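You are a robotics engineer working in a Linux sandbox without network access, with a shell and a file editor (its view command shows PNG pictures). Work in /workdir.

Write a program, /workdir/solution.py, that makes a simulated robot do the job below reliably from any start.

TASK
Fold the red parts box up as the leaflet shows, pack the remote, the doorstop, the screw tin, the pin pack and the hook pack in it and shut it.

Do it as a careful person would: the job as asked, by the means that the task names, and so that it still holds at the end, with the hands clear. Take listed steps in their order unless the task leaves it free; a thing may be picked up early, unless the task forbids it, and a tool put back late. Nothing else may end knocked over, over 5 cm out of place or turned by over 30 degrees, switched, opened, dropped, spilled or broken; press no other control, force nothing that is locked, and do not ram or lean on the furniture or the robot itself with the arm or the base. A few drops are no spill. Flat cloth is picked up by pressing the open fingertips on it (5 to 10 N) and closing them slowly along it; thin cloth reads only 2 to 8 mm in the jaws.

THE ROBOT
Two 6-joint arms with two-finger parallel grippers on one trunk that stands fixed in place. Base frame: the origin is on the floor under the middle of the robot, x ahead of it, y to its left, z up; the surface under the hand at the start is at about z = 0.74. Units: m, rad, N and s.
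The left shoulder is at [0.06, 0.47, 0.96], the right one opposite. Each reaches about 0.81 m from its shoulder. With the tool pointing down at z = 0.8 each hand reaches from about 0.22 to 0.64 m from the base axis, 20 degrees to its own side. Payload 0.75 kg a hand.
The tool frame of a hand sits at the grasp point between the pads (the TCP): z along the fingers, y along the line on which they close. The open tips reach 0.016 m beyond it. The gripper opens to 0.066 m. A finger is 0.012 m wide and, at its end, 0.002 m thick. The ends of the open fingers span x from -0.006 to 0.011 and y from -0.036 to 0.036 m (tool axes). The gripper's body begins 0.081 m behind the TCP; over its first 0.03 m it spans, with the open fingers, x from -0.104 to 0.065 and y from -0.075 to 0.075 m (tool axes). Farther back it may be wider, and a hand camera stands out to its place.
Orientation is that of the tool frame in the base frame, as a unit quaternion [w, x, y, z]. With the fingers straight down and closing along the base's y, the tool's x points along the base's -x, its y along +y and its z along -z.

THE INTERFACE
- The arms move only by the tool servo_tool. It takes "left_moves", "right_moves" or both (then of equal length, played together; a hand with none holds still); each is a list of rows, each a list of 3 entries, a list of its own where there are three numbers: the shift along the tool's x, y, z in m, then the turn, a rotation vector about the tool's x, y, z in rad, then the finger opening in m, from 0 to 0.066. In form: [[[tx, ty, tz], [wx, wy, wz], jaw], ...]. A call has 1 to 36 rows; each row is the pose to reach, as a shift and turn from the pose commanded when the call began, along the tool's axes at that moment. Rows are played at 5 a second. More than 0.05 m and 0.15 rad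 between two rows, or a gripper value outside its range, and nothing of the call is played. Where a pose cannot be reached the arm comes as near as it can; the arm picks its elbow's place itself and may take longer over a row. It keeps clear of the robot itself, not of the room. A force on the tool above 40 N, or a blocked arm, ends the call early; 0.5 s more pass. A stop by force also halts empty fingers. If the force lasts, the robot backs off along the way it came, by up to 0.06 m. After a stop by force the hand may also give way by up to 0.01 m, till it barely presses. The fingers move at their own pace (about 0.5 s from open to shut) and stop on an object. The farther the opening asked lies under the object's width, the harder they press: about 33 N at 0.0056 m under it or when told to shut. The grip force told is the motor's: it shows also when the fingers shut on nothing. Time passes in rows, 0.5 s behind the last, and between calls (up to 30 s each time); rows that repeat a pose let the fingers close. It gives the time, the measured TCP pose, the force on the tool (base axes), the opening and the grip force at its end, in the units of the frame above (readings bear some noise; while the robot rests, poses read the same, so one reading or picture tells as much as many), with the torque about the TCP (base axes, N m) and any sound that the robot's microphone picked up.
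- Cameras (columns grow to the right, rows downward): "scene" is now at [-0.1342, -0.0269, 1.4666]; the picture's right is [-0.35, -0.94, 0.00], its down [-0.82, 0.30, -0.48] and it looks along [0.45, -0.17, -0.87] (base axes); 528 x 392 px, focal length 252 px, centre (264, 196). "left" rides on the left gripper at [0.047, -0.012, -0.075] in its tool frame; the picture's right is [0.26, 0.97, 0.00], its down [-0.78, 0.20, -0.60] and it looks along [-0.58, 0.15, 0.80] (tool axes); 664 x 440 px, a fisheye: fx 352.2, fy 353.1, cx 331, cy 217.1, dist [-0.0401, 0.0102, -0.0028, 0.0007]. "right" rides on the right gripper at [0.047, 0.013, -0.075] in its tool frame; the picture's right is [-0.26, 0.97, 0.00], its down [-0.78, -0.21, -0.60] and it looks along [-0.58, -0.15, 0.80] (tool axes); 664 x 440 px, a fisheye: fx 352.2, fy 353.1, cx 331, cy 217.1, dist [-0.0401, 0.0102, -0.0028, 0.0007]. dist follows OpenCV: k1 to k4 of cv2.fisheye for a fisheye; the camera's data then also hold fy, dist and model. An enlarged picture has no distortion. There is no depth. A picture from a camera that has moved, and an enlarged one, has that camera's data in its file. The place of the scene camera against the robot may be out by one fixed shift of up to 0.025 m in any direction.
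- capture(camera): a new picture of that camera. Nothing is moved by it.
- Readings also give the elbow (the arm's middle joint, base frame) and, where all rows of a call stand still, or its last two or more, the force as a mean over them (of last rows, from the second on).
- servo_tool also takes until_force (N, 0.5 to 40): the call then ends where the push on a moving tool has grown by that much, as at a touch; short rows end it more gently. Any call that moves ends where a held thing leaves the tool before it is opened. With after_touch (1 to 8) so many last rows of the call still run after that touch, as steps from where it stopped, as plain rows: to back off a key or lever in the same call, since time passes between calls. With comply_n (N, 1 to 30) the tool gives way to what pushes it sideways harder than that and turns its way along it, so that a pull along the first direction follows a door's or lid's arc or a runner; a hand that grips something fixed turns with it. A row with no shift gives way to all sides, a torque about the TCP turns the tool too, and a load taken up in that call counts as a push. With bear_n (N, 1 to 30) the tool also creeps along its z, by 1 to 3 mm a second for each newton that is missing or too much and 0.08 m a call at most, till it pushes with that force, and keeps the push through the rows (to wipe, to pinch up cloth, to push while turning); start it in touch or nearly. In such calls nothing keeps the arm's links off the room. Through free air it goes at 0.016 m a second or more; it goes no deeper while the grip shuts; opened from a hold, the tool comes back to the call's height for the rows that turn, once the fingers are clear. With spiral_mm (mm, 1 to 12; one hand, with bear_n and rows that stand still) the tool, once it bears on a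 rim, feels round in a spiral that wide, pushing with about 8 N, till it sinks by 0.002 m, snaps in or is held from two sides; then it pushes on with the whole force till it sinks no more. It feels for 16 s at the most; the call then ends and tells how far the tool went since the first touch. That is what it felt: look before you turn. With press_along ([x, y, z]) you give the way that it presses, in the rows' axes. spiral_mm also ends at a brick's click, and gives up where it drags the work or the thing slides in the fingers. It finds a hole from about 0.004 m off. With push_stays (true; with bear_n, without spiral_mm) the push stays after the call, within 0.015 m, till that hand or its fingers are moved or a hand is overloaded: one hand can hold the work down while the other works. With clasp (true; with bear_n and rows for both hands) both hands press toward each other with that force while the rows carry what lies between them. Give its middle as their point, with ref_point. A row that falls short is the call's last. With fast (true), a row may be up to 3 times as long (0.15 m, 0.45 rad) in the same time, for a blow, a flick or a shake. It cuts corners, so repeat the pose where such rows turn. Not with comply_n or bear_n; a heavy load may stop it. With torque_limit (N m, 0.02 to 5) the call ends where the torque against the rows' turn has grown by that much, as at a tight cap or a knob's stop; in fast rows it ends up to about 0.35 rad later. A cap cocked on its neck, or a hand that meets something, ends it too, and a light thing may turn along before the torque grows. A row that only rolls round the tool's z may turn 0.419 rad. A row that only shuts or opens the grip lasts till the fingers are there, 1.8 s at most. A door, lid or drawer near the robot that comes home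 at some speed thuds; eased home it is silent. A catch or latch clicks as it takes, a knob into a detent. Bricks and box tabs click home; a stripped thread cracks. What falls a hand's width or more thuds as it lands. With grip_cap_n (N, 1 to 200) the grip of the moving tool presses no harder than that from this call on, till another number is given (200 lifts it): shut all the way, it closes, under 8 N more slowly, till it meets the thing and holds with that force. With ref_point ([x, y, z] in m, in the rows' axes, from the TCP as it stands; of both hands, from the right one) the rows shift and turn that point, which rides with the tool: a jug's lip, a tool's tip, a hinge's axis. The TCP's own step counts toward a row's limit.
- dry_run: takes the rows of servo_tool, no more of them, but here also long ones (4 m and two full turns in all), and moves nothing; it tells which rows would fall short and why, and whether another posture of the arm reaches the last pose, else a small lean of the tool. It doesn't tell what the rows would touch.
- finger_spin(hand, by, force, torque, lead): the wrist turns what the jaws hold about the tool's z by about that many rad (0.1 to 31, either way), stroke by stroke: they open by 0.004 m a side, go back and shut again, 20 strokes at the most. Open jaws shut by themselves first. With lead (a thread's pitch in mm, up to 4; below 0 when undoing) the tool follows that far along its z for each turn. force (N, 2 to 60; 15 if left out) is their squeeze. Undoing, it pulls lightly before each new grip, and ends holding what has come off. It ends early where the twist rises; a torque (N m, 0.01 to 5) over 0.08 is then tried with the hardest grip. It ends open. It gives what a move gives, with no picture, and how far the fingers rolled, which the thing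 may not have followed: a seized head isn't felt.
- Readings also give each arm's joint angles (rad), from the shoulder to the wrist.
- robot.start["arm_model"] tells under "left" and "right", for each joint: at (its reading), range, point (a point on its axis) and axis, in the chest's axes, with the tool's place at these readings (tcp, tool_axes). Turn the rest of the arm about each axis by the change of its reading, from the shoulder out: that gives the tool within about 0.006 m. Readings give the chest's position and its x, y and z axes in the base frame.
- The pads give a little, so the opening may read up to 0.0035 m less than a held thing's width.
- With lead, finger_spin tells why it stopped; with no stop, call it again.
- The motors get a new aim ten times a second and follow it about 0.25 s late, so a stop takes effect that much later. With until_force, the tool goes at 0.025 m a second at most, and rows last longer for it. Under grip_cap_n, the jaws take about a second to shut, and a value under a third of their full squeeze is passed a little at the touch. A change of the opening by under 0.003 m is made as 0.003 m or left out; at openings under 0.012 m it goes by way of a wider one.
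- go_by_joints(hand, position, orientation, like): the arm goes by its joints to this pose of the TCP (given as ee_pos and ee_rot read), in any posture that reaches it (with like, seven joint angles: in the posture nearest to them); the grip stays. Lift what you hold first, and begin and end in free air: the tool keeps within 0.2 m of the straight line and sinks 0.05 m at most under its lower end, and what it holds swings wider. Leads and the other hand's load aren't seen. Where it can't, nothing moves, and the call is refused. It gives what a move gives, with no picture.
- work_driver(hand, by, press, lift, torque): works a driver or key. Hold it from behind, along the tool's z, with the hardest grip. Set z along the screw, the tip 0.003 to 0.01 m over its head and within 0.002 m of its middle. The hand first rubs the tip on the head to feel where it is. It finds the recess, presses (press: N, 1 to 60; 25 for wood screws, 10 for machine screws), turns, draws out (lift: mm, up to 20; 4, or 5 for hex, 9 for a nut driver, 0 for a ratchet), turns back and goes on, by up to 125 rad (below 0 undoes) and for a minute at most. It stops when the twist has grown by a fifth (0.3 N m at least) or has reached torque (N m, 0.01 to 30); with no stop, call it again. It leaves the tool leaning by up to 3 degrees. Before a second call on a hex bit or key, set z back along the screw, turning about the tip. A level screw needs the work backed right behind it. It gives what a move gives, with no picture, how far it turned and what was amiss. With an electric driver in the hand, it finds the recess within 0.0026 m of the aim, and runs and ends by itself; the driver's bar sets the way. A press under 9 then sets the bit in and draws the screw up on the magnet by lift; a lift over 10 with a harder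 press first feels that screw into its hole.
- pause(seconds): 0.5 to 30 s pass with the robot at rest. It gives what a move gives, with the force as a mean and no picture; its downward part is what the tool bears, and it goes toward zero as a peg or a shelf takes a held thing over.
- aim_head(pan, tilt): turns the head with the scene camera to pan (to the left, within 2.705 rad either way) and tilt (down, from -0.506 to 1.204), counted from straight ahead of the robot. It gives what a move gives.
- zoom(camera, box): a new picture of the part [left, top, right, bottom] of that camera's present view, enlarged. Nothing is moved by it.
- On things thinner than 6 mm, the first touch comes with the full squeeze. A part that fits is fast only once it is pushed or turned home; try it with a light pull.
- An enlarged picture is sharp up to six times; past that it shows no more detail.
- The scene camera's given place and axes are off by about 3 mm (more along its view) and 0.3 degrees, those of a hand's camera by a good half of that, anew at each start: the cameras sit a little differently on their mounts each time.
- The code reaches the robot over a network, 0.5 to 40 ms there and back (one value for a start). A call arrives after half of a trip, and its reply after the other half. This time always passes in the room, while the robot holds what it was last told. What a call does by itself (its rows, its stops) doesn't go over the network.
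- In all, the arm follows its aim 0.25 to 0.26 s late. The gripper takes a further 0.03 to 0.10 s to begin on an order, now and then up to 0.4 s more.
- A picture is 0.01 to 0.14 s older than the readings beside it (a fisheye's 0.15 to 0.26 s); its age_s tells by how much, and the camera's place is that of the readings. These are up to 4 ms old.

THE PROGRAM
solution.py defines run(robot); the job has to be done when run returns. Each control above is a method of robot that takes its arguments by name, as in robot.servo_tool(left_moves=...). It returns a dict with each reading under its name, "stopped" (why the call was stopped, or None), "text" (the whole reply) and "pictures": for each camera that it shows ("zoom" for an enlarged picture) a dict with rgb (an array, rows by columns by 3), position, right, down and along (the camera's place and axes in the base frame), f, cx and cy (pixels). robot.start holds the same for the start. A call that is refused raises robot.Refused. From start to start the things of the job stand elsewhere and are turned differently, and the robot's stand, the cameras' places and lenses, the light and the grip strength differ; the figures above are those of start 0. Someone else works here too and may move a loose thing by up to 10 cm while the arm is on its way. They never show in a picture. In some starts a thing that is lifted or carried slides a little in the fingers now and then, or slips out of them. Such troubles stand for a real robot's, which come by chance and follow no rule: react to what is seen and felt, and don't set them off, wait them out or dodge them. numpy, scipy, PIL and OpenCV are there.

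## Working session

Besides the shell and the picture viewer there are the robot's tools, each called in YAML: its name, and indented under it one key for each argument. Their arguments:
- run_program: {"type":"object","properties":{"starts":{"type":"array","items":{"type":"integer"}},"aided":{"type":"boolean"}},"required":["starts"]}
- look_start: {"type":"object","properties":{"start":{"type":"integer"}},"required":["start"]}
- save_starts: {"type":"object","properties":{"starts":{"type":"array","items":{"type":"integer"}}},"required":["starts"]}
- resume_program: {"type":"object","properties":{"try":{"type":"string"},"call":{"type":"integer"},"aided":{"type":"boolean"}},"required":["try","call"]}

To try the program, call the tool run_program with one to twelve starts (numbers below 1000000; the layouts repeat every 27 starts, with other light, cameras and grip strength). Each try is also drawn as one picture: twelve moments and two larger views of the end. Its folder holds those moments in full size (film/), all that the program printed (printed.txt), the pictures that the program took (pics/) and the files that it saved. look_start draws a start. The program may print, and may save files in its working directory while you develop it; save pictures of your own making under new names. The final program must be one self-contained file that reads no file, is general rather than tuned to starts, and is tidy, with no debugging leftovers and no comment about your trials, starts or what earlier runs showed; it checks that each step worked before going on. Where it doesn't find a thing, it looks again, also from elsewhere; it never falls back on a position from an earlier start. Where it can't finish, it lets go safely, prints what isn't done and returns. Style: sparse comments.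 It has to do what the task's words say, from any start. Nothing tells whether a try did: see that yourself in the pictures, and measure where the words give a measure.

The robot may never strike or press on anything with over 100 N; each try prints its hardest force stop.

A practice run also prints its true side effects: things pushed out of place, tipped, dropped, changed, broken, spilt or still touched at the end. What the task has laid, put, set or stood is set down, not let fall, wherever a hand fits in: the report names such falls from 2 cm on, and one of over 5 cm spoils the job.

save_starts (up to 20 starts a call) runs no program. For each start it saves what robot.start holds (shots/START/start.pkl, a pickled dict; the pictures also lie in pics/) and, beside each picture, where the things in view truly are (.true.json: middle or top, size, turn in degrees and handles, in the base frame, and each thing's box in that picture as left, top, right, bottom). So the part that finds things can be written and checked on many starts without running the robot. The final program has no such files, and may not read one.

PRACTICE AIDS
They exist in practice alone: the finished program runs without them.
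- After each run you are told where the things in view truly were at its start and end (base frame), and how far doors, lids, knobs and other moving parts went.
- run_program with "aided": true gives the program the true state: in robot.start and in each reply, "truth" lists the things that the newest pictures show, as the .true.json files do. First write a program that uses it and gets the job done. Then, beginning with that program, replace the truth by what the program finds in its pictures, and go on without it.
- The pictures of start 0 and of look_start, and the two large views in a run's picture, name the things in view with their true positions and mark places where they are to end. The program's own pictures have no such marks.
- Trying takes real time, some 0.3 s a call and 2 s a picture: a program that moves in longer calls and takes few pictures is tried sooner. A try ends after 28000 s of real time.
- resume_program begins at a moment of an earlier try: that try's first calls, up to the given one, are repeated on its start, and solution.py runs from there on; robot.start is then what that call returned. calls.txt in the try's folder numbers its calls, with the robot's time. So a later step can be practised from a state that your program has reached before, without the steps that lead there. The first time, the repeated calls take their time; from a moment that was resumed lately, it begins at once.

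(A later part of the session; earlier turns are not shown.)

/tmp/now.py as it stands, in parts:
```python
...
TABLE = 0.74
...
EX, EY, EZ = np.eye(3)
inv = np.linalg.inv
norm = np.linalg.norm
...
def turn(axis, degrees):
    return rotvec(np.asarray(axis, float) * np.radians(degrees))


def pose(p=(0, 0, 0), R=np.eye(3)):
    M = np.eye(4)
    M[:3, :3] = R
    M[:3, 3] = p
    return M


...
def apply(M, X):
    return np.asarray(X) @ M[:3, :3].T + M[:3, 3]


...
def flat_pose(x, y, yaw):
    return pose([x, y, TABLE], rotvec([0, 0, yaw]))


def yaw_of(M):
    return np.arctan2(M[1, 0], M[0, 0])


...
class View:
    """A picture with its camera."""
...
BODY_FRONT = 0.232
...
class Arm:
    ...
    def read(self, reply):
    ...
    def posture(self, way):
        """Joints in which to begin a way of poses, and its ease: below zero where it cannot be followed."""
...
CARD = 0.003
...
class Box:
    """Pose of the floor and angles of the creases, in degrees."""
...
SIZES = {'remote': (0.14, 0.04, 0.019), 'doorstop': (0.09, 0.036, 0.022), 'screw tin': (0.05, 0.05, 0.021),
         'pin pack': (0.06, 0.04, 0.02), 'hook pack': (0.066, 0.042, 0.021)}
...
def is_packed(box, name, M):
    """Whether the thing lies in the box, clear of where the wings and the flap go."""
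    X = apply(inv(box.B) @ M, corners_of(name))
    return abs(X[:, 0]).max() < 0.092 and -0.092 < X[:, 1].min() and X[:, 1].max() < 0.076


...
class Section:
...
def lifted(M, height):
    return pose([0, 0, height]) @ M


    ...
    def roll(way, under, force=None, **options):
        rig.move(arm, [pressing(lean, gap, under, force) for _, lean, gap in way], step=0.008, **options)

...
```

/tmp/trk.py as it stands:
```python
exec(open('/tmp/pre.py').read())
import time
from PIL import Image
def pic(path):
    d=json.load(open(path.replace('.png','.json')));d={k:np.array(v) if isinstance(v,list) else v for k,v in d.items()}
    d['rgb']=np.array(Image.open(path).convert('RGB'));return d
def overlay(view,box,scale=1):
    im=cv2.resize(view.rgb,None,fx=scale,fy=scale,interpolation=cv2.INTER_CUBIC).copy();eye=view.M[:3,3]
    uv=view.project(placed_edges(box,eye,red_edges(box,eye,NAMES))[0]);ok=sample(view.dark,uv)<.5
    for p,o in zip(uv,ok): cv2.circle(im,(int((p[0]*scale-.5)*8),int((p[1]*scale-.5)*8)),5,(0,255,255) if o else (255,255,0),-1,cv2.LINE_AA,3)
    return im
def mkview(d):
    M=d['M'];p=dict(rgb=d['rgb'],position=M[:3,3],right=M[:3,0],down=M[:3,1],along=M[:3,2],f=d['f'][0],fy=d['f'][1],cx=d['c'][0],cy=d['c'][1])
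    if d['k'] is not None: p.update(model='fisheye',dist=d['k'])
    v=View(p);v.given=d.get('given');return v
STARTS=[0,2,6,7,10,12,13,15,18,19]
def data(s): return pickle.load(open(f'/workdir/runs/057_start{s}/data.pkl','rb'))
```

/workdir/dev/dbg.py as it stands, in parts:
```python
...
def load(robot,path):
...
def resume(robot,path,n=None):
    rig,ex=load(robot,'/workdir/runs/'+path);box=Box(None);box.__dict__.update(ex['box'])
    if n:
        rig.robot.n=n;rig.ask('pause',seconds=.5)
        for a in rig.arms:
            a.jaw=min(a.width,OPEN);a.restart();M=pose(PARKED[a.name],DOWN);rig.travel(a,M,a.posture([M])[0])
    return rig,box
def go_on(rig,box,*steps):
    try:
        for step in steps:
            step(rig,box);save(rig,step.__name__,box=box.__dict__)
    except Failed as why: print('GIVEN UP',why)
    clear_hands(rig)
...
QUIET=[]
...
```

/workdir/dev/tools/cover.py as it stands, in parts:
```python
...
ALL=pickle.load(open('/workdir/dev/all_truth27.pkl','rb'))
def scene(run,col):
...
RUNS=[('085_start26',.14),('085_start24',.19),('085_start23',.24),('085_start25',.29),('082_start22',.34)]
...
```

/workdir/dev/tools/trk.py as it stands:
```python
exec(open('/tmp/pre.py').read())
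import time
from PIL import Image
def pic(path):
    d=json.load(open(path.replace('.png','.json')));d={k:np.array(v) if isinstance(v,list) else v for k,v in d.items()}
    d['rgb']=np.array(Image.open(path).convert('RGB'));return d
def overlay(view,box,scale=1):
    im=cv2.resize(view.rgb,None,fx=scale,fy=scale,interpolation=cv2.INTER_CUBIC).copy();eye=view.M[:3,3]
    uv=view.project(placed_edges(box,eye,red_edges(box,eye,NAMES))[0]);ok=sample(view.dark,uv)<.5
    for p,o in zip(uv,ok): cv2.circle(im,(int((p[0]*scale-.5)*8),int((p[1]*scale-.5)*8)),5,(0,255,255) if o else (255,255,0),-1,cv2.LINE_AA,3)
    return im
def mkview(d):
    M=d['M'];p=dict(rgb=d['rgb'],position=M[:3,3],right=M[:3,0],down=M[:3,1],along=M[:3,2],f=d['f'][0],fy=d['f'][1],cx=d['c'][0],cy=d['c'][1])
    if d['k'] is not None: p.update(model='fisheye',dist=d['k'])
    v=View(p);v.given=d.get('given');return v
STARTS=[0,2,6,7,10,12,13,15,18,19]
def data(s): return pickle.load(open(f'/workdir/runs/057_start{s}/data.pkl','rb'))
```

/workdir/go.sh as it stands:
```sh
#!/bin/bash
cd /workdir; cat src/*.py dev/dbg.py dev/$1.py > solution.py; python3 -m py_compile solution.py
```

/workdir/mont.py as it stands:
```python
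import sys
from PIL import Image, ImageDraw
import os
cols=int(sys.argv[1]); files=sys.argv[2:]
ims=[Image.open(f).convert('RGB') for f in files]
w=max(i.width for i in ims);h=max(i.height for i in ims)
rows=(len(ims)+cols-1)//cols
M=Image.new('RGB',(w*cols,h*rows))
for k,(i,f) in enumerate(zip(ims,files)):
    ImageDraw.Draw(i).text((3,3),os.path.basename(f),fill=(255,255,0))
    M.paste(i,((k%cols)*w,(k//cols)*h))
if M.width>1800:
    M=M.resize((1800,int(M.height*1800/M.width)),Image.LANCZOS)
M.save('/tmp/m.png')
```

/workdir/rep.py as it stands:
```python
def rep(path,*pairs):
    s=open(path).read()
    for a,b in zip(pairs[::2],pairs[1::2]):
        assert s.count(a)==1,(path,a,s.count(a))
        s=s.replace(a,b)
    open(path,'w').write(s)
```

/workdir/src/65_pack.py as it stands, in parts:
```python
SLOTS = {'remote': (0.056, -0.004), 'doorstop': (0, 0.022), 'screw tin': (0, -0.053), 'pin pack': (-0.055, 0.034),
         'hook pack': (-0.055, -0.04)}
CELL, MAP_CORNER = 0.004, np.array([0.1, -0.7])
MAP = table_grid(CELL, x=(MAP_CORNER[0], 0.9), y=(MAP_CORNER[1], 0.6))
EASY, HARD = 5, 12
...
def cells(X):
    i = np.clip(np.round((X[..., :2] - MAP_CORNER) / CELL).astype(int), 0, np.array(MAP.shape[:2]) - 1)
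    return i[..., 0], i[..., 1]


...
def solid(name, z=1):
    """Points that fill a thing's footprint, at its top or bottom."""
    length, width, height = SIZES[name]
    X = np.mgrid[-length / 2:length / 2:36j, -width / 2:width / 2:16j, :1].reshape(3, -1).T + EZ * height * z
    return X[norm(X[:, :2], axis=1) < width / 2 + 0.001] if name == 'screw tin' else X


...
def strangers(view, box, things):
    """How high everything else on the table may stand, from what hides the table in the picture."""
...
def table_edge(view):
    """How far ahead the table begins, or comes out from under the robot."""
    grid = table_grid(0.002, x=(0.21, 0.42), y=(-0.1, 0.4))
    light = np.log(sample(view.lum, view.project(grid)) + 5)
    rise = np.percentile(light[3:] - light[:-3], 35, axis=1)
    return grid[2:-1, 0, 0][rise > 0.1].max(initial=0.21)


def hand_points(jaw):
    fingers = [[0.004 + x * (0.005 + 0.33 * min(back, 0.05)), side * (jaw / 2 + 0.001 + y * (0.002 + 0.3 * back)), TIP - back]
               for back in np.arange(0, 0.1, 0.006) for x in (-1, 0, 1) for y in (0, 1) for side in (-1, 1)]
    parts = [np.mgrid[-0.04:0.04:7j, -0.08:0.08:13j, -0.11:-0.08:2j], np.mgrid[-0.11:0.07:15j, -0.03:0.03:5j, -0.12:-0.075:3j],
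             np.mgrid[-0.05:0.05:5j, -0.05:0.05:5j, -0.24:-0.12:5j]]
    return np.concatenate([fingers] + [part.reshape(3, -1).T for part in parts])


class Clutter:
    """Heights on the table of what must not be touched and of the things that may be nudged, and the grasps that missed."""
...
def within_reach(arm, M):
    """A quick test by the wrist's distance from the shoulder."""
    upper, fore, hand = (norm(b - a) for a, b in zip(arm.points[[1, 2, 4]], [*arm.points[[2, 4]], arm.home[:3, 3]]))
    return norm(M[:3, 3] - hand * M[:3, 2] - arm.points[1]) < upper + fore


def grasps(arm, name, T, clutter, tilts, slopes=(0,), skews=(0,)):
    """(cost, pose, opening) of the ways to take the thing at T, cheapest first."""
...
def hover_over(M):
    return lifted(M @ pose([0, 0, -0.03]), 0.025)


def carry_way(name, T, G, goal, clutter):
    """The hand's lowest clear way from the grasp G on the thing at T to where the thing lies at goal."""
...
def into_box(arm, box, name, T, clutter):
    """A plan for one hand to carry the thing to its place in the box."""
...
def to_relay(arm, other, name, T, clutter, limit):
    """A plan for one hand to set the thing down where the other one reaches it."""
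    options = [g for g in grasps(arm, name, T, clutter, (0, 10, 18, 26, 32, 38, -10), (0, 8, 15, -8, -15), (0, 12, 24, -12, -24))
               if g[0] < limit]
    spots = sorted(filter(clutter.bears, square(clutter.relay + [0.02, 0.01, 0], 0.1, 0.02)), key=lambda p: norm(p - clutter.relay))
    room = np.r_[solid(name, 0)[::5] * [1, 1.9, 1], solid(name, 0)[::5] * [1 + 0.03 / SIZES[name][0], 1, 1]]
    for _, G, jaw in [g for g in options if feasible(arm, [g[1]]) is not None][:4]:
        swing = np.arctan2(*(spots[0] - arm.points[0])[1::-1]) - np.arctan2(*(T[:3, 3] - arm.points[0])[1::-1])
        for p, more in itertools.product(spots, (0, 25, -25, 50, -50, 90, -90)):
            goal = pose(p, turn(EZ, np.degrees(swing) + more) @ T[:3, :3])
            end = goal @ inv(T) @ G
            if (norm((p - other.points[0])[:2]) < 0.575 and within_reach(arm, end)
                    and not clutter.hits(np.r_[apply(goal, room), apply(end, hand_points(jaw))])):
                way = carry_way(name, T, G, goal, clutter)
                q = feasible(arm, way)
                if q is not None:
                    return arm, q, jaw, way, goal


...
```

```bash
cd /workdir && cat > /tmp/r9.py <<'EOF'
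import sys
__name__='x'
exec(open('/workdir/dev/tools/cover.py').read())
COL={1:.34,3:.24,4:.34,11:.29}
scenes={}
def get(col):
    k=int(np.argmin([abs(c-col) for _,c in RUNS]))
    if k not in scenes: scenes[k]=scene(*RUNS[k])
    rig,box,others,cyl=scenes[k];d=col-RUNS[k][1];cyl=cyl+[0,d,0,0]
    return rig,box,np.roll(others,int(round(d/CELL)),1),cyl
for s in map(int,sys.argv[1:]):
    A=ALL[s];col=([t['centre'][1] for n,t in A.items() if n in('top hub','new brake','narrow film roll')]+[COL.get(s)])[0]
    hubx=([t['centre'][0] for n,t in A.items() if n in('top hub','tension knob')]+[.33])[0];rig,box,others,cyl=get(col);dx=hubx-.33;cyl=cyl+[dx,0,0,0];others=np.maximum(np.roll(others*(MAP[...,0]>.26),int(round(dx/CELL)),0),.05*(MAP[...,0]<BODY_FRONT+.01)).astype(np.float32)
    things={n:flat_pose(*A[n]['centre'][:2],np.radians(A[n]['yaw']+(0 if n in('doorstop','screw tin') else 90))) for n in SIZES}
    print({n:(np.round(M[:2,3],3).tolist(),round(np.degrees(yaw_of(M)))) for n,M in things.items()},hubx,col, rig.right.points[0],rig.right.points[1])
    log,drags,gap=[],[],1
    for _ in range(12):
        due=[n for n,M in things.items() if not is_packed(box,n,M)];did=False
        for name,limit in [(n,EASY) for n in due]+[(n,HARD) for n in due]:
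            T=things[name];cl=Clutter(others,hubx-.085,box,things,name,[])
            p=into_box(rig.right,box,name,T,cl);kind='box'
            if not p:
                gs=grasps(rig.right,name,T,cl,(0,10,18,-10))
                print('  no box',name,np.round(T[:2,3],3),round(np.degrees(yaw_of(T))),[(round(g[0],1),round(rig.right.posture([lifted(hover_over(g[1]),.09),hover_over(g[1]),g[1]])[1],2)) for g in gs[:8]])
                p=to_relay(rig.left,rig.right,name,T,cl,limit) or to_relay(rig.right,rig.right,name,T,cl,limit);kind='rel'
            if p:
                things[name]=p[-1];did=True;print(kind,name,p[0].name,np.round(p[-1][:2,3],3),round(np.degrees(yaw_of(p[-1]))))
                break
        if not did: break
EOF
export OMP_NUM_THREADS=1; python3 /tmp/r9.py 19
```

```text
{'remote': ([0.45, 0.066], -20), 'doorstop': ([0.382, 0.22], -3), 'screw tin': ([0.588, 0.097], -43), 'pin pack': ([0.325, -0.024], 0), 'hook pack': ([0.528, 0.203], 175)} 0.38 0.29 [ 0.0598 -0.4701  0.9117] [ 0.0598 -0.4701  0.9598]
  no box remote [0.45  0.066] -20 []
  no box doorstop [0.382 0.22 ] -3 []
  no box screw tin [0.588 0.097] -43 []
rel screw tin left [ 0.41 -0.03] -66
  no box remote [0.45  0.066] -20 []
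  no box doorstop [0.382 0.22 ] -3 []
box screw tin right [ 0.396 -0.23 ] -91
  no box remote [0.45  0.066] -20 []
  no box doorstop [0.382 0.22 ] -3 []
box pin pack right [ 0.342 -0.142] 89
  no box remote [0.45  0.066] -20 []
rel remote left [0.35 0.01] -32
box remote right [ 0.453 -0.181] -91
  no box doorstop [0.382 0.22 ] -3 []
rel doorstop left [0.35 0.01] -23
box doorstop right [ 0.397 -0.155] -91
  no box hook pack [0.528 0.203] 175 []
rel hook pack left [0.35 0.01] 147
  no box hook pack [0.35 0.01] 147 [(np.float64(0.4), np.float64(0.23)), (np.float64(0.4), np.float64(0.23)), (np.float64(0.5), np.float64(0.23)), (np.float64(0.5), np.float64(0.21)), (np.float64(0.5), np.float64(0.22)), (np.float64(0.5), np.float64(0.22)), (np.float64(0.8), np.float64(0.21)), (np.float64(0.8), np.float64(0.19))]
rel hook pack left [0.35 0.01] 147
  no box hook pack [0.35 0.01] 147 [(np.float64(0.4), np.float64(0.23)), (np.float64(0.4), np.float64(0.23)), (np.float64(0.5), np.float64(0.23)), (np.float64(0.5), np.float64(0.21)), (np.float64(0.5), np.float64(0.22)), (np.float64(0.5), np.float64(0.22)), (np.float64(0.8), np.float64(0.21)), (np.float64(0.8), np.float64(0.19))]
rel hook pack left [0.35 0.01] 147
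  no box hook pack [0.35 0.01] 147 [(np.float64(0.4), np.float64(0.23)), (np.float64(0.4), np.float64(0.23)), (np.float64(0.5), np.float64(0.23)), (np.float64(0.5), np.float64(0.21)), (np.float64(0.5), np.float64(0.22)), (np.float64(0.5), np.float64(0.22)), (np.float64(0.8), np.float64(0.21)), (np.float64(0.8), np.float64(0.19))]
rel hook pack left [0.35 0.01] 147
  no box hook pack [0.35 0.01] 147 [(np.float64(0.4), np.float64(0.23)), (np.float64(0.4), np.float64(0.23)), (np.float64(0.5), np.float64(0.23)), (np.float64(0.5), np.float64(0.21)), (np.float64(0.5), np.float64(0.22)), (np.float64(0.5), np.float64(0.22)), (np.float64(0.8), np.float64(0.21)), (np.float64(0.8), np.float64(0.19))]
rel hook pack left [0.35 0.01] 147
```

```bash
cd /workdir && cat >> /tmp/r9.py <<'EOF'
    name='hook pack';T=things[name];clutter=Clutter(others,hubx-.085,box,things,name,[]);arm=rig.right
    slot, width = box.B @ pose([*SLOTS[name], CARD]), SIZES[name][1]
    print('slot',slot[:3,3],clutter.loose[cells(apply(slot @ pose(R=turn(EZ, 90)), 0.7 * solid(name)))].any())
    for cost, G, jaw in grasps(arm, name, T, clutter, (0, 10, 18, -10))[:16]:
        for spin in (90,-90):
            goal = slot @ pose(R=turn(EZ, spin))
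            end = apply(goal @ inv(T) @ G, hand_points(width))
            bad=clutter.firm[cells(end)] > np.maximum(end[:, 2] - TABLE, 0.01) + 0.006
            way = carry_way(name, T, G, goal, clutter)
            print(round(cost,1),spin,bad.sum(),np.round(end[bad][:2],3).tolist(),arm.posture([lifted(hover_over(way[0]), 0.09), hover_over(way[0])] + way + [lifted(way[-1], 0.09)])[1])
EOF
export OMP_NUM_THREADS=1; python3 /tmp/r9.py 19 | tail -18
```

```text
rel hook pack left [0.35 0.01] 147
slot [ 0.3416 -0.216   0.743 ] False
0.4 90 5 [[0.318, -0.211, 0.747], [0.32, -0.209, 0.753]] 0.22988055630263537
0.4 -90 5 [[0.318, -0.211, 0.747], [0.32, -0.209, 0.753]] -0.10109544032899906
0.4 90 5 [[0.318, -0.211, 0.747], [0.32, -0.209, 0.753]] 0.23070185192678572
0.4 -90 5 [[0.318, -0.211, 0.747], [0.32, -0.209, 0.753]] 0.23070185192678572
0.5 90 5 [[0.318, -0.21, 0.748], [0.32, -0.209, 0.755]] 0.22729683956800273
0.5 -90 8 [[0.318, -0.212, 0.747], [0.32, -0.209, 0.752]] -0.10471101506673985
0.5 90 8 [[0.318, -0.212, 0.747], [0.32, -0.209, 0.752]] 0.21165485042145438
0.5 -90 5 [[0.318, -0.21, 0.748], [0.32, -0.209, 0.755]] -0.18146794205559044
0.5 90 8 [[0.318, -0.212, 0.747], [0.32, -0.209, 0.752]] 0.21744120000833145
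0.5 -90 5 [[0.318, -0.21, 0.748], [0.32, -0.209, 0.755]] 0.21744120000833145
0.5 90 5 [[0.318, -0.21, 0.748], [0.32, -0.209, 0.755]] 0.22317446359480364
0.5 -90 8 [[0.318, -0.212, 0.747], [0.32, -0.209, 0.752]] 0.22317446359480364
0.8 90 6 [[0.32, -0.21, 0.749], [0.318, -0.21, 0.749]] 0.2095000703487473
0.8 -90 11 [[0.318, -0.212, 0.746], [0.32, -0.209, 0.751]] -0.10622885140279494
0.8 90 11 [[0.318, -0.212, 0.746], [0.32, -0.209, 0.751]] 0.19093386529999923
0.8 -90 6 [[0.32, -0.21, 0.749], [0.318, -0.21, 0.749]] 0.19093386529999923
```

```bash
cd /workdir && cat > /tmp/r10.py <<'EOF'
import sys
__name__='x'
exec(open('/workdir/dev/tools/cover.py').read())
num=lambda f:int(f.split('/')[-1].split('_')[0])
d='/workdir/runs/088_start19';rig,x=load(Dummy,d+'/ck_fold_lid_edges.pkl');L,R=rig.arms
box=Box(None);box.__dict__.update(x['box']);box.B=flat_pose(.39,-.18,0)
zs=sorted(glob.glob(d+'/pics/*_zoom.png'),key=num)
big=[z for z in zs[-80:] if View(pic(z)).f[0]<700]
for z in zs[-60:]: print(num(z),round(View(pic(z)).f[0]),end='; ')
EOF
export OMP_NUM_THREADS=1; python3 /tmp/r10.py; tail -50 runs/088_start19/printed.txt | cut -c1-220
```

```text
726 1545; 727 1530; 728 1545; 729 1530; 730 1530; 731 1545; 732 1545; 733 1545; 734 1545; 755 863; 756 644; 757 918; 758 1530; 759 1530; 760 1545; 761 1530; 762 1545; 763 1545; 764 1530; 765 1545; 766 1545; 767 1545; 787 863; 788 644; 789 913; 790 1530; 791 1545; 792 1545; 793 1545; 794 1530; 795 1545; 796 1530; 797 1545; 798 1545; 799 1545; 819 863; 820 644; 821 913; 822 1545; 823 1545; 824 1545; 825 1530; 826 1545; 827 1545; 828 1545; 829 1545; 830 1530; 851 863; 852 644; 853 913; 854 1545; 855 1545; 856 1545; 857 1530; 858 1545; 859 1545; 860 1530; 861 1545; 862 1545; 863 1545; grip     t=1230 l tip [522.6 209.7 741.7] off [-1.6  0.5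 -2.1] rot [0.2 0.5 0.2] F [ 4.4 -1.8  2.8] w 0.0418 8.1
set      t=1240 l tip [329.4   8.8 744.2] off [ 2.1 -3.   3.5] rot [-0.6 -0.4 -0. ] F [-0.5 -0.3  3.1] w 0.0418 7.8
   TRUE hook pack [0.333, 0.001, 0.753] 55.0 1
   locate 0.96 [ 0.394 -0.179] 0.6 near=87 nbe=89 far=89 fbe=89 | T [0.391, -0.183, 0.741] 0/0 fw=93 flap=72 nw=94
   look remote 0.9 [ 0.446 -0.179  0.743] 89
   look doorstop 0.92 [ 0.395 -0.157  0.743] -90
   look screw tin 0.47 [ 0.505 -0.301  0.74 ] -6
   look screw tin 0.36 [ 0.344 -0.155  0.743] -6
   look screw tin 0.58 [0.518 0.335 0.74 ] -6
   look screw tin 0.55 [0.386 0.296 0.74 ] -6
   look screw tin 0.5 [0.325 0.003 0.74 ] -6
   look pin pack 0.82 [ 0.338 -0.147  0.743] 91
   look hook pack 0.98 [0.334 0.006 0.74 ] 146
PLAN hook pack right
   hand sees hook pack 1.0 [-1. -1.  0.] -0.8 z [ 0.  0. -1.]
   hand sees hook pack 1.0 [-1. -1.  0.] 0.0 z [ 0.  0. -1.]
down     t=1260 r tip [329.6   6.7 742.7] off [-0.6 -0.  -1.3] rot [ 0.2 -0.2  0.2] F [-0.8 -1.7  2. ] w 0.066 0.1
grip     t=1264 r tip [327.9   4.9 740.6] off [-2.3 -1.9 -3.4] rot [-0.3  0.4  0. ] F [-3.  -6.5  1.4] w 0.0418 7.5
set      t=1274 r tip [ 340.2 -213.5  744. ] off [0.8 1.8 1.4] rot [ 0.1 -0.  -0.3] F [1.6 0.5 2.8] w 0.0418 7.3
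   TRUE hook pack [0.339, -0.222, 0.754] 0.0 0
   locate 0.96 [ 0.392 -0.179] 0.6 near=87 nbe=89 far=89 fbe=89 | T [0.389, -0.183, 0.741] 0/0 fw=93 flap=72 nw=94
   look remote 0.8 [ 0.445 -0.18   0.743] 90
   look doorstop 0.88 [ 0.394 -0.157  0.743] -89
   look screw tin 0.53 [ 0.302 -0.061  0.74 ] -6
   look screw tin 0.47 [ 0.503 -0.302  0.74 ] -6
   look screw tin 0.34 [ 0.343 -0.155  0.743] -6
   look screw tin 0.58 [0.518 0.335 0.74 ] -6
   look screw tin 0.5 [ 0.756 -0.002  0.74 ] -6
   look screw tin 0.54 [0.386 0.296 0.74 ] -6
   look pin pack 0.84 [ 0.337 -0.147  0.743] 91
   look hook pack 0.94 [ 0.34  -0.218  0.743] 91
   look screw tin 0.53 [ 0.235 -0.05   0.74 ] -6
   look screw tin 0.4 [ 0.332 -0.155  0.743] -6
   look screw tin 0.39 [ 0.373 -0.049  0.74 ] -6
   look screw tin 0.43 [ 0.341 -0.142  0.743] -6
   look screw tin 0.42 [ 0.345 -0.225  0.743] -6
   look screw tin 0.51 [ 0.198 -0.048  0.74 ] -6
   look screw tin 0.64 [0.755 0.001 0.74 ] -6
   look screw tin 0.61 [ 0.857 -0.104  0.74 ] -6
   look screw tin 0.54 [ 0.727 -0.128  0.74 ] -6
   look screw tin 0.65 [0.51  0.337 0.74 ] -6
   look screw tin 0.58 [0.619 0.343 0.74 ] -6
   look screw tin 0.55 [0.387 0.288 0.74 ] -6
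   look screw tin 0.67 [ 0.757 -0.     0.74 ] -6
   look screw tin 0.56 [ 0.747 -0.043  0.74 ] -6
   look screw tin 0.43 [ 0.653 -0.226  0.74 ] -6
   look screw tin 0.54 [ 0.697 -0.276  0.74 ] -6
   look screw tin 0.46 [ 0.51  -0.327  0.74 ] -6
   look screw tin 0.44 [ 0.646 -0.254  0.74 ] -6
Given up: not packed: screw tin. Not done: pack the things, shut the lid.
```

```bash
cd /workdir && cat > /tmp/r10.py <<'EOF'
import sys
__name__='x'
exec(open('/workdir/dev/tools/cover.py').read())
d='/workdir/runs/088_start19';rig,x=load(Dummy,d+'/ck_fold_lid_edges.pkl');L,R=rig.arms
box=Box(None);box.__dict__.update(x['box']);box.B=flat_pose(.394,-.179,0)
v=View(pic(d+'/pics/820_zoom.png'));v.M=rig.scene_shift@v.M
things={'remote':flat_pose(.446,-.179,np.radians(89)),'doorstop':flat_pose(.395,-.157,np.radians(-90)),'pin pack':flat_pose(.338,-.147,np.radians(91)),'hook pack':flat_pose(.334,.006,np.radians(146))}
others=strangers(v,box,things);print(table_edge(v))
im=cv2.applyColorMap(np.clip(others*1700,0,255).astype(np.uint8),cv2.COLORMAP_JET)
for M,n in zip(things.values(),things): im[cells(apply(M,solid(n)))]=255
im[cells(apply(box.B,np.array([[x,y,0] for x in(-.1,.1) for y in np.linspace(-.1,.1,50)]+[[y,x,0] for x in(-.1,.1) for y in np.linspace(-.1,.1,50)])))]=0
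cv2.imwrite('/tmp/a.png',cv2.resize(im[::-1,::-1],None,fx=3,fy=3,interpolation=0))
EOF
export OMP_NUM_THREADS=1; python3 /tmp/r10.py; python3 mont.py 2 /tmp/a.png runs/088_start19/pics/820_zoom.png
```

```text
0.29400000000000004
```

View /tmp/m.png

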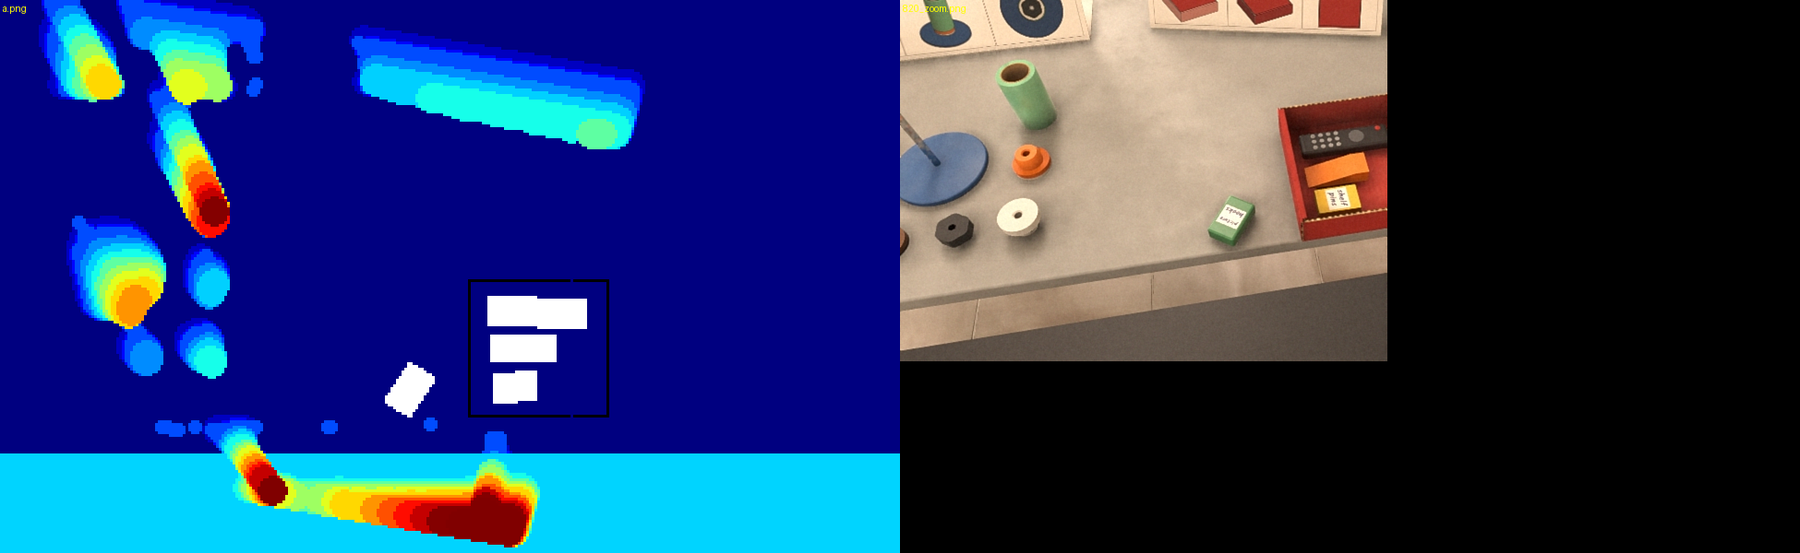

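```bash
cd /workdir && python3 - <<'EOF'
from rep import rep
rep('src/65_pack.py',"""            if (norm((p - other.points[0])[:2]) < 0.575 and within_reach(arm, end)
                    and not""","""            if (norm((p - other.points[0])[:2]) < 0.575 and within_reach(arm, end) and norm(goal - T) > 0.04
                    and not""")
s=open('/tmp/r5.py').read().replace("others*(MAP[...,0]>.26)","others*(MAP[...,0]>.26)*((MAP[...,0]>.3)|(MAP[...,1]>0.08))")
open('/tmp/r5.py','w').write(s)
EOF
export OMP_NUM_THREADS=1; nproc; for g in "0 1 2 3 4 5 6" "7 8 9 10 11 12 13" "14 15 16 17 18 19 20" "21 22 23 24 25 26"; do (python3 /tmp/r5.py $g > /tmp/o_${g%% *}.txt 2>&1 &) ; done; sleep 100; cat /tmp/o_0.txt /tmp/o_7.txt /tmp/o_14.txt /tmp/o_21.txt
```

```text
1
0 0.24 ok doo:l scr:l hoo:l pin:DRAGr22 pin:l gap 0.016
1 0.34 ok rem:l doo:l scr:l pin:l hoo:l gap -0.005
7 0.34 ok rem:l doo:l scr:l pin:l hoo:l gap -0.001
8 0.34 ok rem:l doo:l scr:l pin:l hoo:l gap -0.006
14 0.34 ok rem:l doo:l scr:l pin:l hoo:DRAGl22 hoo:l gap 0.042
15 0.24 ok doo:l scr:l pin:l hoo:l gap 0.008
16 0.24 ok doo:l pin:l hoo:r gap 0.001
21 0.24 ok doo:l scr:l pin:l hoo:l gap 0.011
```

```bash
cd /workdir && cat > dev/e39.py <<'EOF'


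def run(robot):
    rig,box=resume(robot,'088_start24/ck_fold_lid_edges.pkl',598)
    QUIET.extend(['front','inner','top','near front ear','far front ear','near back ear','far back ear','near','far'])
    go_on(rig,box,pack_things,shut_box)
EOF
./go.sh e39; grep CHECKPOINT runs/088_start24/printed.txt runs/088_start19/printed.txt
```

```text
runs/088_start24/printed.txt:CHECKPOINT survey call 64
runs/088_start24/printed.txt:CHECKPOINT raise_sides call 184
runs/088_start24/printed.txt:CHECKPOINT fold_ears call 233
runs/088_start24/printed.txt:CHECKPOINT front call 347
runs/088_start24/printed.txt:CHECKPOINT lock_front call 438
runs/088_start24/printed.txt:CHECKPOINT fold_lid_edges call 598
runs/088_start19/printed.txt:CHECKPOINT survey call 64
runs/088_start19/printed.txt:CHECKPOINT raise_sides call 193
runs/088_start19/printed.txt:CHECKPOINT fold_ears call 242
runs/088_start19/printed.txt:CHECKPOINT front call 363
runs/088_start19/printed.txt:CHECKPOINT lock_front call 403
runs/088_start19/printed.txt:CHECKPOINT fold_lid_edges call 530
```

resume_program:
  try: "088_start24"
  call: 598
  aided: true

```text
start 24: the program ran to its end; ended at 1461 s after 316 calls; force stops 3, the hardest at 40 N; side effects: none; picture: runs/089_start24/film.png
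truly, at the start (base frame, m): red parts box middle [0.45, -0.306, 0.741], turned -172.0 degrees; remote middle [0.402, -0.046, 0.749], turned -82.0 degrees; red parts box inside top [0.451, -0.308, 0.743], turned -172.0 degrees; doorstop middle [0.301, 0.023, 0.751], turned 2.0 degrees; screw tin middle [0.396, 0.057, 0.75], turned -113.0 degrees; pin pack middle [0.599, 0.118, 0.75], turned -94.0 degrees; hook pack middle [0.578, -0.057, 0.75], turned 74.0 degrees; top hub middle [0.33, 0.19, 0.756], turned 90.0 degrees; red parts box right front ear middle [0.308, -0.207, 0.741], turned to -0.0 degrees (shut 90.0, open 0.0); red parts box front wall middle [0.434, -0.189, 0.741], turned to -0.0 degrees (shut 90.0, open 0.0); red parts box wall top middle [0.43, -0.159, 0.741], turned to -0.0 degrees (shut 90.0, open 0.0); red parts box inner wall middle [0.426, -0.13, 0.741], turned to -0.0 degrees (shut 90.0, open 0.0); red parts box right side middle [0.323, -0.323, 0.741], turned to 0.0 degrees (shut 90.0, open 0.0); new brake middle [0.44, 0.19, 0.756], turned 90.0 degrees; narrow film roll middle [0.54, 0.19, 0.79], turned 90.0 degrees; tension knob middle [0.33, 0.28, 0.752], turned 90.0 degrees
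truly, at the end (base frame, m): red parts box middle [0.376, -0.178, 0.741], turned -179.0 degrees; red parts box inside top [0.376, -0.18, 0.743], turned -179.0 degrees; pin pack middle [0.322, -0.144, 0.753], turned -180.0 degrees; worn brake middle [0.33, 0.375, 0.756], turned 90.0 degrees; tension knob middle [0.33, 0.28, 0.752], turned 90.0 degrees; top hub middle [0.33, 0.19, 0.756], turned 90.0 degrees; film dispenser stand middle [0.455, 0.325, 0.817], turned -90.0 degrees; scrap tray middle [0.48, 0.478, 0.754], turned -90.0 degrees
truly, parts that move: red parts box right front ear turns from 90 (shut) to 0 (open) degrees: -0 at the start, -14.4 to 150 on the way, 89.6 at the end; red parts box front wall turns from 90 (shut) to 0 (open) degrees: -0 at the start, -2.3 to 91.1 on the way, 89.6 at the end; red parts box wall top turns from 90 (shut) to 0 (open) degrees: -0 at the start, -0.2 to 80 on the way, 78.3 at the end; red parts box inner wall turns from 90 (shut) to 0 (open) degrees: -0 at the start, -0 to 154.9 on the way, 100.8 at the end; red parts box right side turns from 90 (shut) to 0 (open) degrees: 0 at the start, 0 to 141.6 on the way, 88.6 at the end; red parts box left front ear turns from 90 (shut) to 0 (open) degrees: -0 at the start, -7.5 to 149.5 on the way, 89.6 at the end; red parts box right back ear turns from 90 (shut) to 0 (open) degrees: 0 at the start, -14.4 to 154.4 on the way, 89.5 at the end; red parts box back wall turns from 90 (shut) to 0 (open) degrees: -0 at the start, -1.3 to 90.3 on the way, 88.2 at the end
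CKPOINT raised call 860
STEP the lid is not shut 0 t=1385
pushed   t=1405 r tip [ 12.5  20.7 100.8] off [2.5 0.3 1.4] rot [ 0.1 -0.2 -0.1] F [ 0.5 -1.1  2.1] w 0.0502 0.3
       [0.377, -0.18, 0.741] 0/0 fw=89 flap=70 lid=68 nw=96
   locate 0.93 [ 0.388 -0.18 ] 0.7 lid=69 near=88 nbe=91 far=89 fbe=90 | T [0.377, -0.18, 0.741] 0/0 fw=89 flap=70 lid=68 nw=96
CHECKPOINT held call 870
   tuck [68.  80.3  0.9] 0.4 [-0.2 -0.7 -0.4]       [0.377, -0.18, 0.741] 0/0 back=90 flap=79 lid=68
   tuck [68.  90.2  1.6] -0.6 [-1.1 -1.8  0.8]       [0.377, -0.18, 0.741] 0/0 back=90 flap=92 lid=69
   tuck [ 68.  100.1   2. ] -1.6 [-0.9 -2.7 -0.5]       [0.377, -0.18, 0.741] 0/0 back=90 flap=106 lid=69
   tuck [ 68.  110.    2.1] -0.4 [-0.8 -1.7  0.5]       [0.377, -0.18, 0.741] 0/0 back=90 flap=114 lid=69
   tuck [ 68.  110.    1.7] -0.6 [-0.7 -1.9 -0.2]       [0.377, -0.18, 0.741] 0/0 back=90 flap=114 lid=69
   tuck [ 72.  110.    1.2] -0.5 [-0.6 -1.9 -1.2]       [0.377, -0.18, 0.741] 0/0 back=90 flap=114 lid=74
   tuck [ 76.  110.    0.8] 1.1 [-0.6 -0.5 -1.8]       [0.377, -0.18, 0.741] 0/0 back=89 flap=110 lid=79
   tuck [ 79.  110.    0.8] 1.5 [-0.5 -0.8 -0.9]       [0.377, -0.18, 0.741] 0/0 back=88 flap=107 lid=83
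STOP 894 servo_tool stopped in row 4 (left hand): the held thing left the tool; the commanded pose is now the measured one
eased    t=1432 l tip [ 4.2 71.8 70.8] off [ 1.2 -1.1 -1. ] rot [-0.1 -0.2  0. ] F [ 0.8 -2.2  3.4] w 0.0283 1.0
       [0.377, -0.18, 0.741] 0/0 back=88 flap=93 lid=84
on lid   t=1438 r tip [ 9.8 28.  75.5] off [-0.2  0.9 -1.3] rot [ 0.2  0.2 -0.2] F [-2.3 -1.9  3.9] w 0.05 0.1
       [0.377, -0.18, 0.741] 0/0 fw=89 flap=93 lid=84
press    t=1442 r tip [ 8.9 27.7 71.1] off [-1.1  0.  -2.6] rot [-0.1  0.3  0.2] F [-3.7 -2.1  4.7] w 0.05 0.4
       [0.376, -0.178, 0.741] 1/0 fw=89 flap=91 lid=86 nw=96
press    t=1443 r tip [ 8.9 28.7 65.8] off [-1.1  0.2 -2.5] rot [-0.3  0.1  0.3] F [ 0.6 -0.1  5. ] w 0.05 0.1
       [0.376, -0.178, 0.741] 1/0 fw=89 flap=90 lid=88 nw=95
press    t=1444 r tip [ 8.9 29.3 60.4] off [-1.1  0.3 -2.5] rot [-0.1  0.3  0.3] F [1.8 0.8 6.1] w 0.05 0.1
       [0.376, -0.178, 0.741] 1/0 fw=89 flap=89 lid=91 nw=95
press    t=1445 r tip [ 8.9 29.6 55.3] off [-1.1  0.3 -2.3] rot [-0.1  0.2  0.3] F [1.9 0.7 5.2] w 0.05 0.0
       [0.376, -0.178, 0.741] 1/0 fw=89 flap=87 lid=93 nw=95
   locate 0.97 [ 0.388 -0.178] 1.1 back=88 lid=91 near=88 nbe=91 far=90 fbe=90 | T [0.376, -0.178, 0.741] 1/0 
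CHECKPOINT shut_box call 914
```

```bash
cd /workdir; cat /tmp/o_0.txt /tmp/o_7.txt /tmp/o_14.txt /tmp/o_21.txt; grep -nE "PLAN|dragged|stopped|STOP|TRUE|look pin" runs/089_start24/printed.txt | cut -c1-200
```

```text
0 0.24 ok doo:l scr:l hoo:l pin:DRAGr22 pin:l gap 0.016
1 0.34 ok rem:l doo:l scr:l pin:l hoo:l gap -0.005
2 0.24 ok rem:l scr:l pin:l hoo:l gap 0.008
3 0.24 ok doo:l pin:l hoo:r gap 0.009
4 0.34 ok rem:l doo:l scr:l pin:l hoo:l gap 0.051
5 0.19 ok doo:l scr:l pin:l hoo:DRAGr28 hoo:l gap 0.009
6 0.24 ok doo:l scr:l pin:l hoo:l gap 0.006
7 0.34 ok rem:l doo:l scr:l pin:l hoo:l gap -0.001
8 0.34 ok rem:l doo:l scr:l pin:l hoo:l gap -0.006
9 0.34 ok rem:l doo:l scr:l pin:l hoo:l gap 0.039
10 0.29 ok rem:l doo:l pin:l hoo:l gap 0.010
11 0.29 ok rem:l doo:l scr:l pin:l gap 0.029
12 0.29 ok doo:l pin:l hoo:DRAGr28 hoo:l gap 0.021
13 0.34 ok doo:l scr:l pin:l hoo:l gap 0.018
14 0.34 ok rem:l doo:l scr:l pin:l hoo:DRAGl22 hoo:l gap 0.042
15 0.24 ok doo:l scr:l pin:l hoo:l gap 0.008
16 0.24 ok doo:l pin:l hoo:r gap 0.001
17 0.24 ok doo:l scr:l pin:l hoo:r gap 0.028
18 0.39 ok rem:l doo:l scr:l pin:l hoo:l gap 0.037
19 0.29 ok scr:l rem:l doo:l hoo:l gap 0.007
20 0.29 ok doo:l scr:l pin:l hoo:DRAGl28 hoo:l gap 0.004
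21 0.24 ok doo:l scr:l pin:l hoo:l gap 0.011
22 0.34 ok doo:l rem:l pin:l hoo:l gap 0.011
23 0.24 ok doo:l scr:l pin:l hoo:DRAGl28 hoo:l gap 0.006
24 0.19 ok hoo:r pin:DRAGl28 pin:l gap 0.005
25 0.29 ok doo:l scr:l pin:l hoo:l gap 0.014
26 0.14 ok pin:r scr:DRAGl28 scr:l gap 0.022
15:   look pin pack 1.0 [0.609 0.121 0.74 ] 176
17:PLAN remote right
23:   TRUE remote [0.435, -0.183, 0.753] -180.0 0
28:   look pin pack 1.0 [0.609 0.121 0.74 ] 176
30:PLAN doorstop right
36:   TRUE doorstop [0.382, -0.159, 0.754] 90.0 0
41:   look pin pack 1.0 [0.609 0.121 0.74 ] 176
43:PLAN screw tin right
49:   TRUE screw tin [0.382, -0.233, 0.754] -31.0 0
54:   look pin pack 1.0 [0.609 0.121 0.74 ] 176
56:PLAN hook pack right
62:   TRUE hook pack [0.344, -0.009, 0.753] 77.0 1
67:   look pin pack 1.0 [0.609 0.121 0.74 ] 176
69:PLAN hook pack right
75:   TRUE hook pack [0.331, -0.218, 0.756] -1.0 1
80:   look pin pack 1.0 [0.609 0.121 0.74 ] 176
82:PLAN drag pin pack left
83:dragged  t=1263 l tip [540.4  87.3 762.4] off [-3.  -3.4  4.1] rot [-0.1 -0.1 -0.3] F [ 12.2 -10.7   1.9] w 0.0025 0.1
88:   look pin pack 0.11 [0.603 0.112 0.74 ] 13
89:   look pin pack 0.99 [0.542 0.089 0.74 ] 176
91:PLAN pin pack left
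97:   TRUE pin pack [0.32, 0.009, 0.75] -117.0 0
102:   look pin pack 0.96 [0.331 0.01  0.74 ] 154
104:PLAN pin pack right
106:   stopped: the thing is not there
111:   look pin pack 0.0 [ 0.317 -0.004  0.74 ] -6
112:   look pin pack 0.97 [ 0.416 -0.038  0.74 ] 154
114:PLAN pin pack right
120:   TRUE pin pack [0.327, -0.147, 0.754] 180.0 1
125:   look pin pack 0.92 [ 0.338 -0.147  0.743] 90
144:STOP 894 servo_tool stopped in row 4 (left hand): the held thing left the tool; the commanded pose is now the measured one
```

View /workdir/runs/089_start24/film.png

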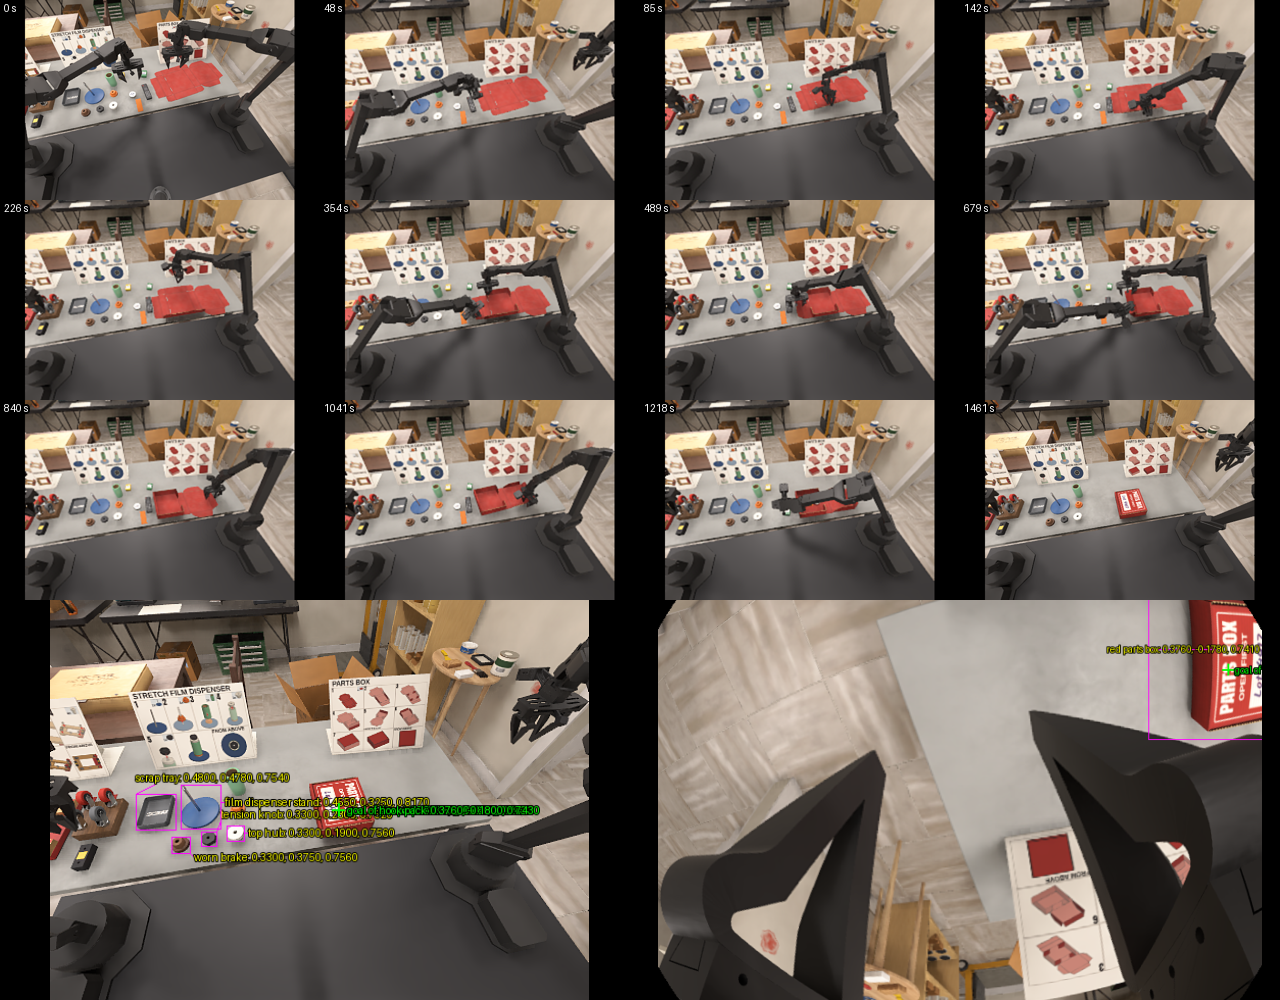

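```bash
cd /workdir && cat > dev/e40.py <<'EOF'


def run(robot):
    rig,box=resume(robot,'088_start19/ck_fold_lid_edges.pkl',530)
    QUIET.extend(['front','inner','top','near front ear','far front ear','near back ear','far back ear','near','far'])
    go_on(rig,box,pack_things,shut_box)
EOF
./go.sh e40; tail -5 solution.py
```

```text
def run(robot):
    rig,box=resume(robot,'088_start19/ck_fold_lid_edges.pkl',530)
    QUIET.extend(['front','inner','top','near front ear','far front ear','near back ear','far back ear','near','far'])
    go_on(rig,box,pack_things,shut_box)
```

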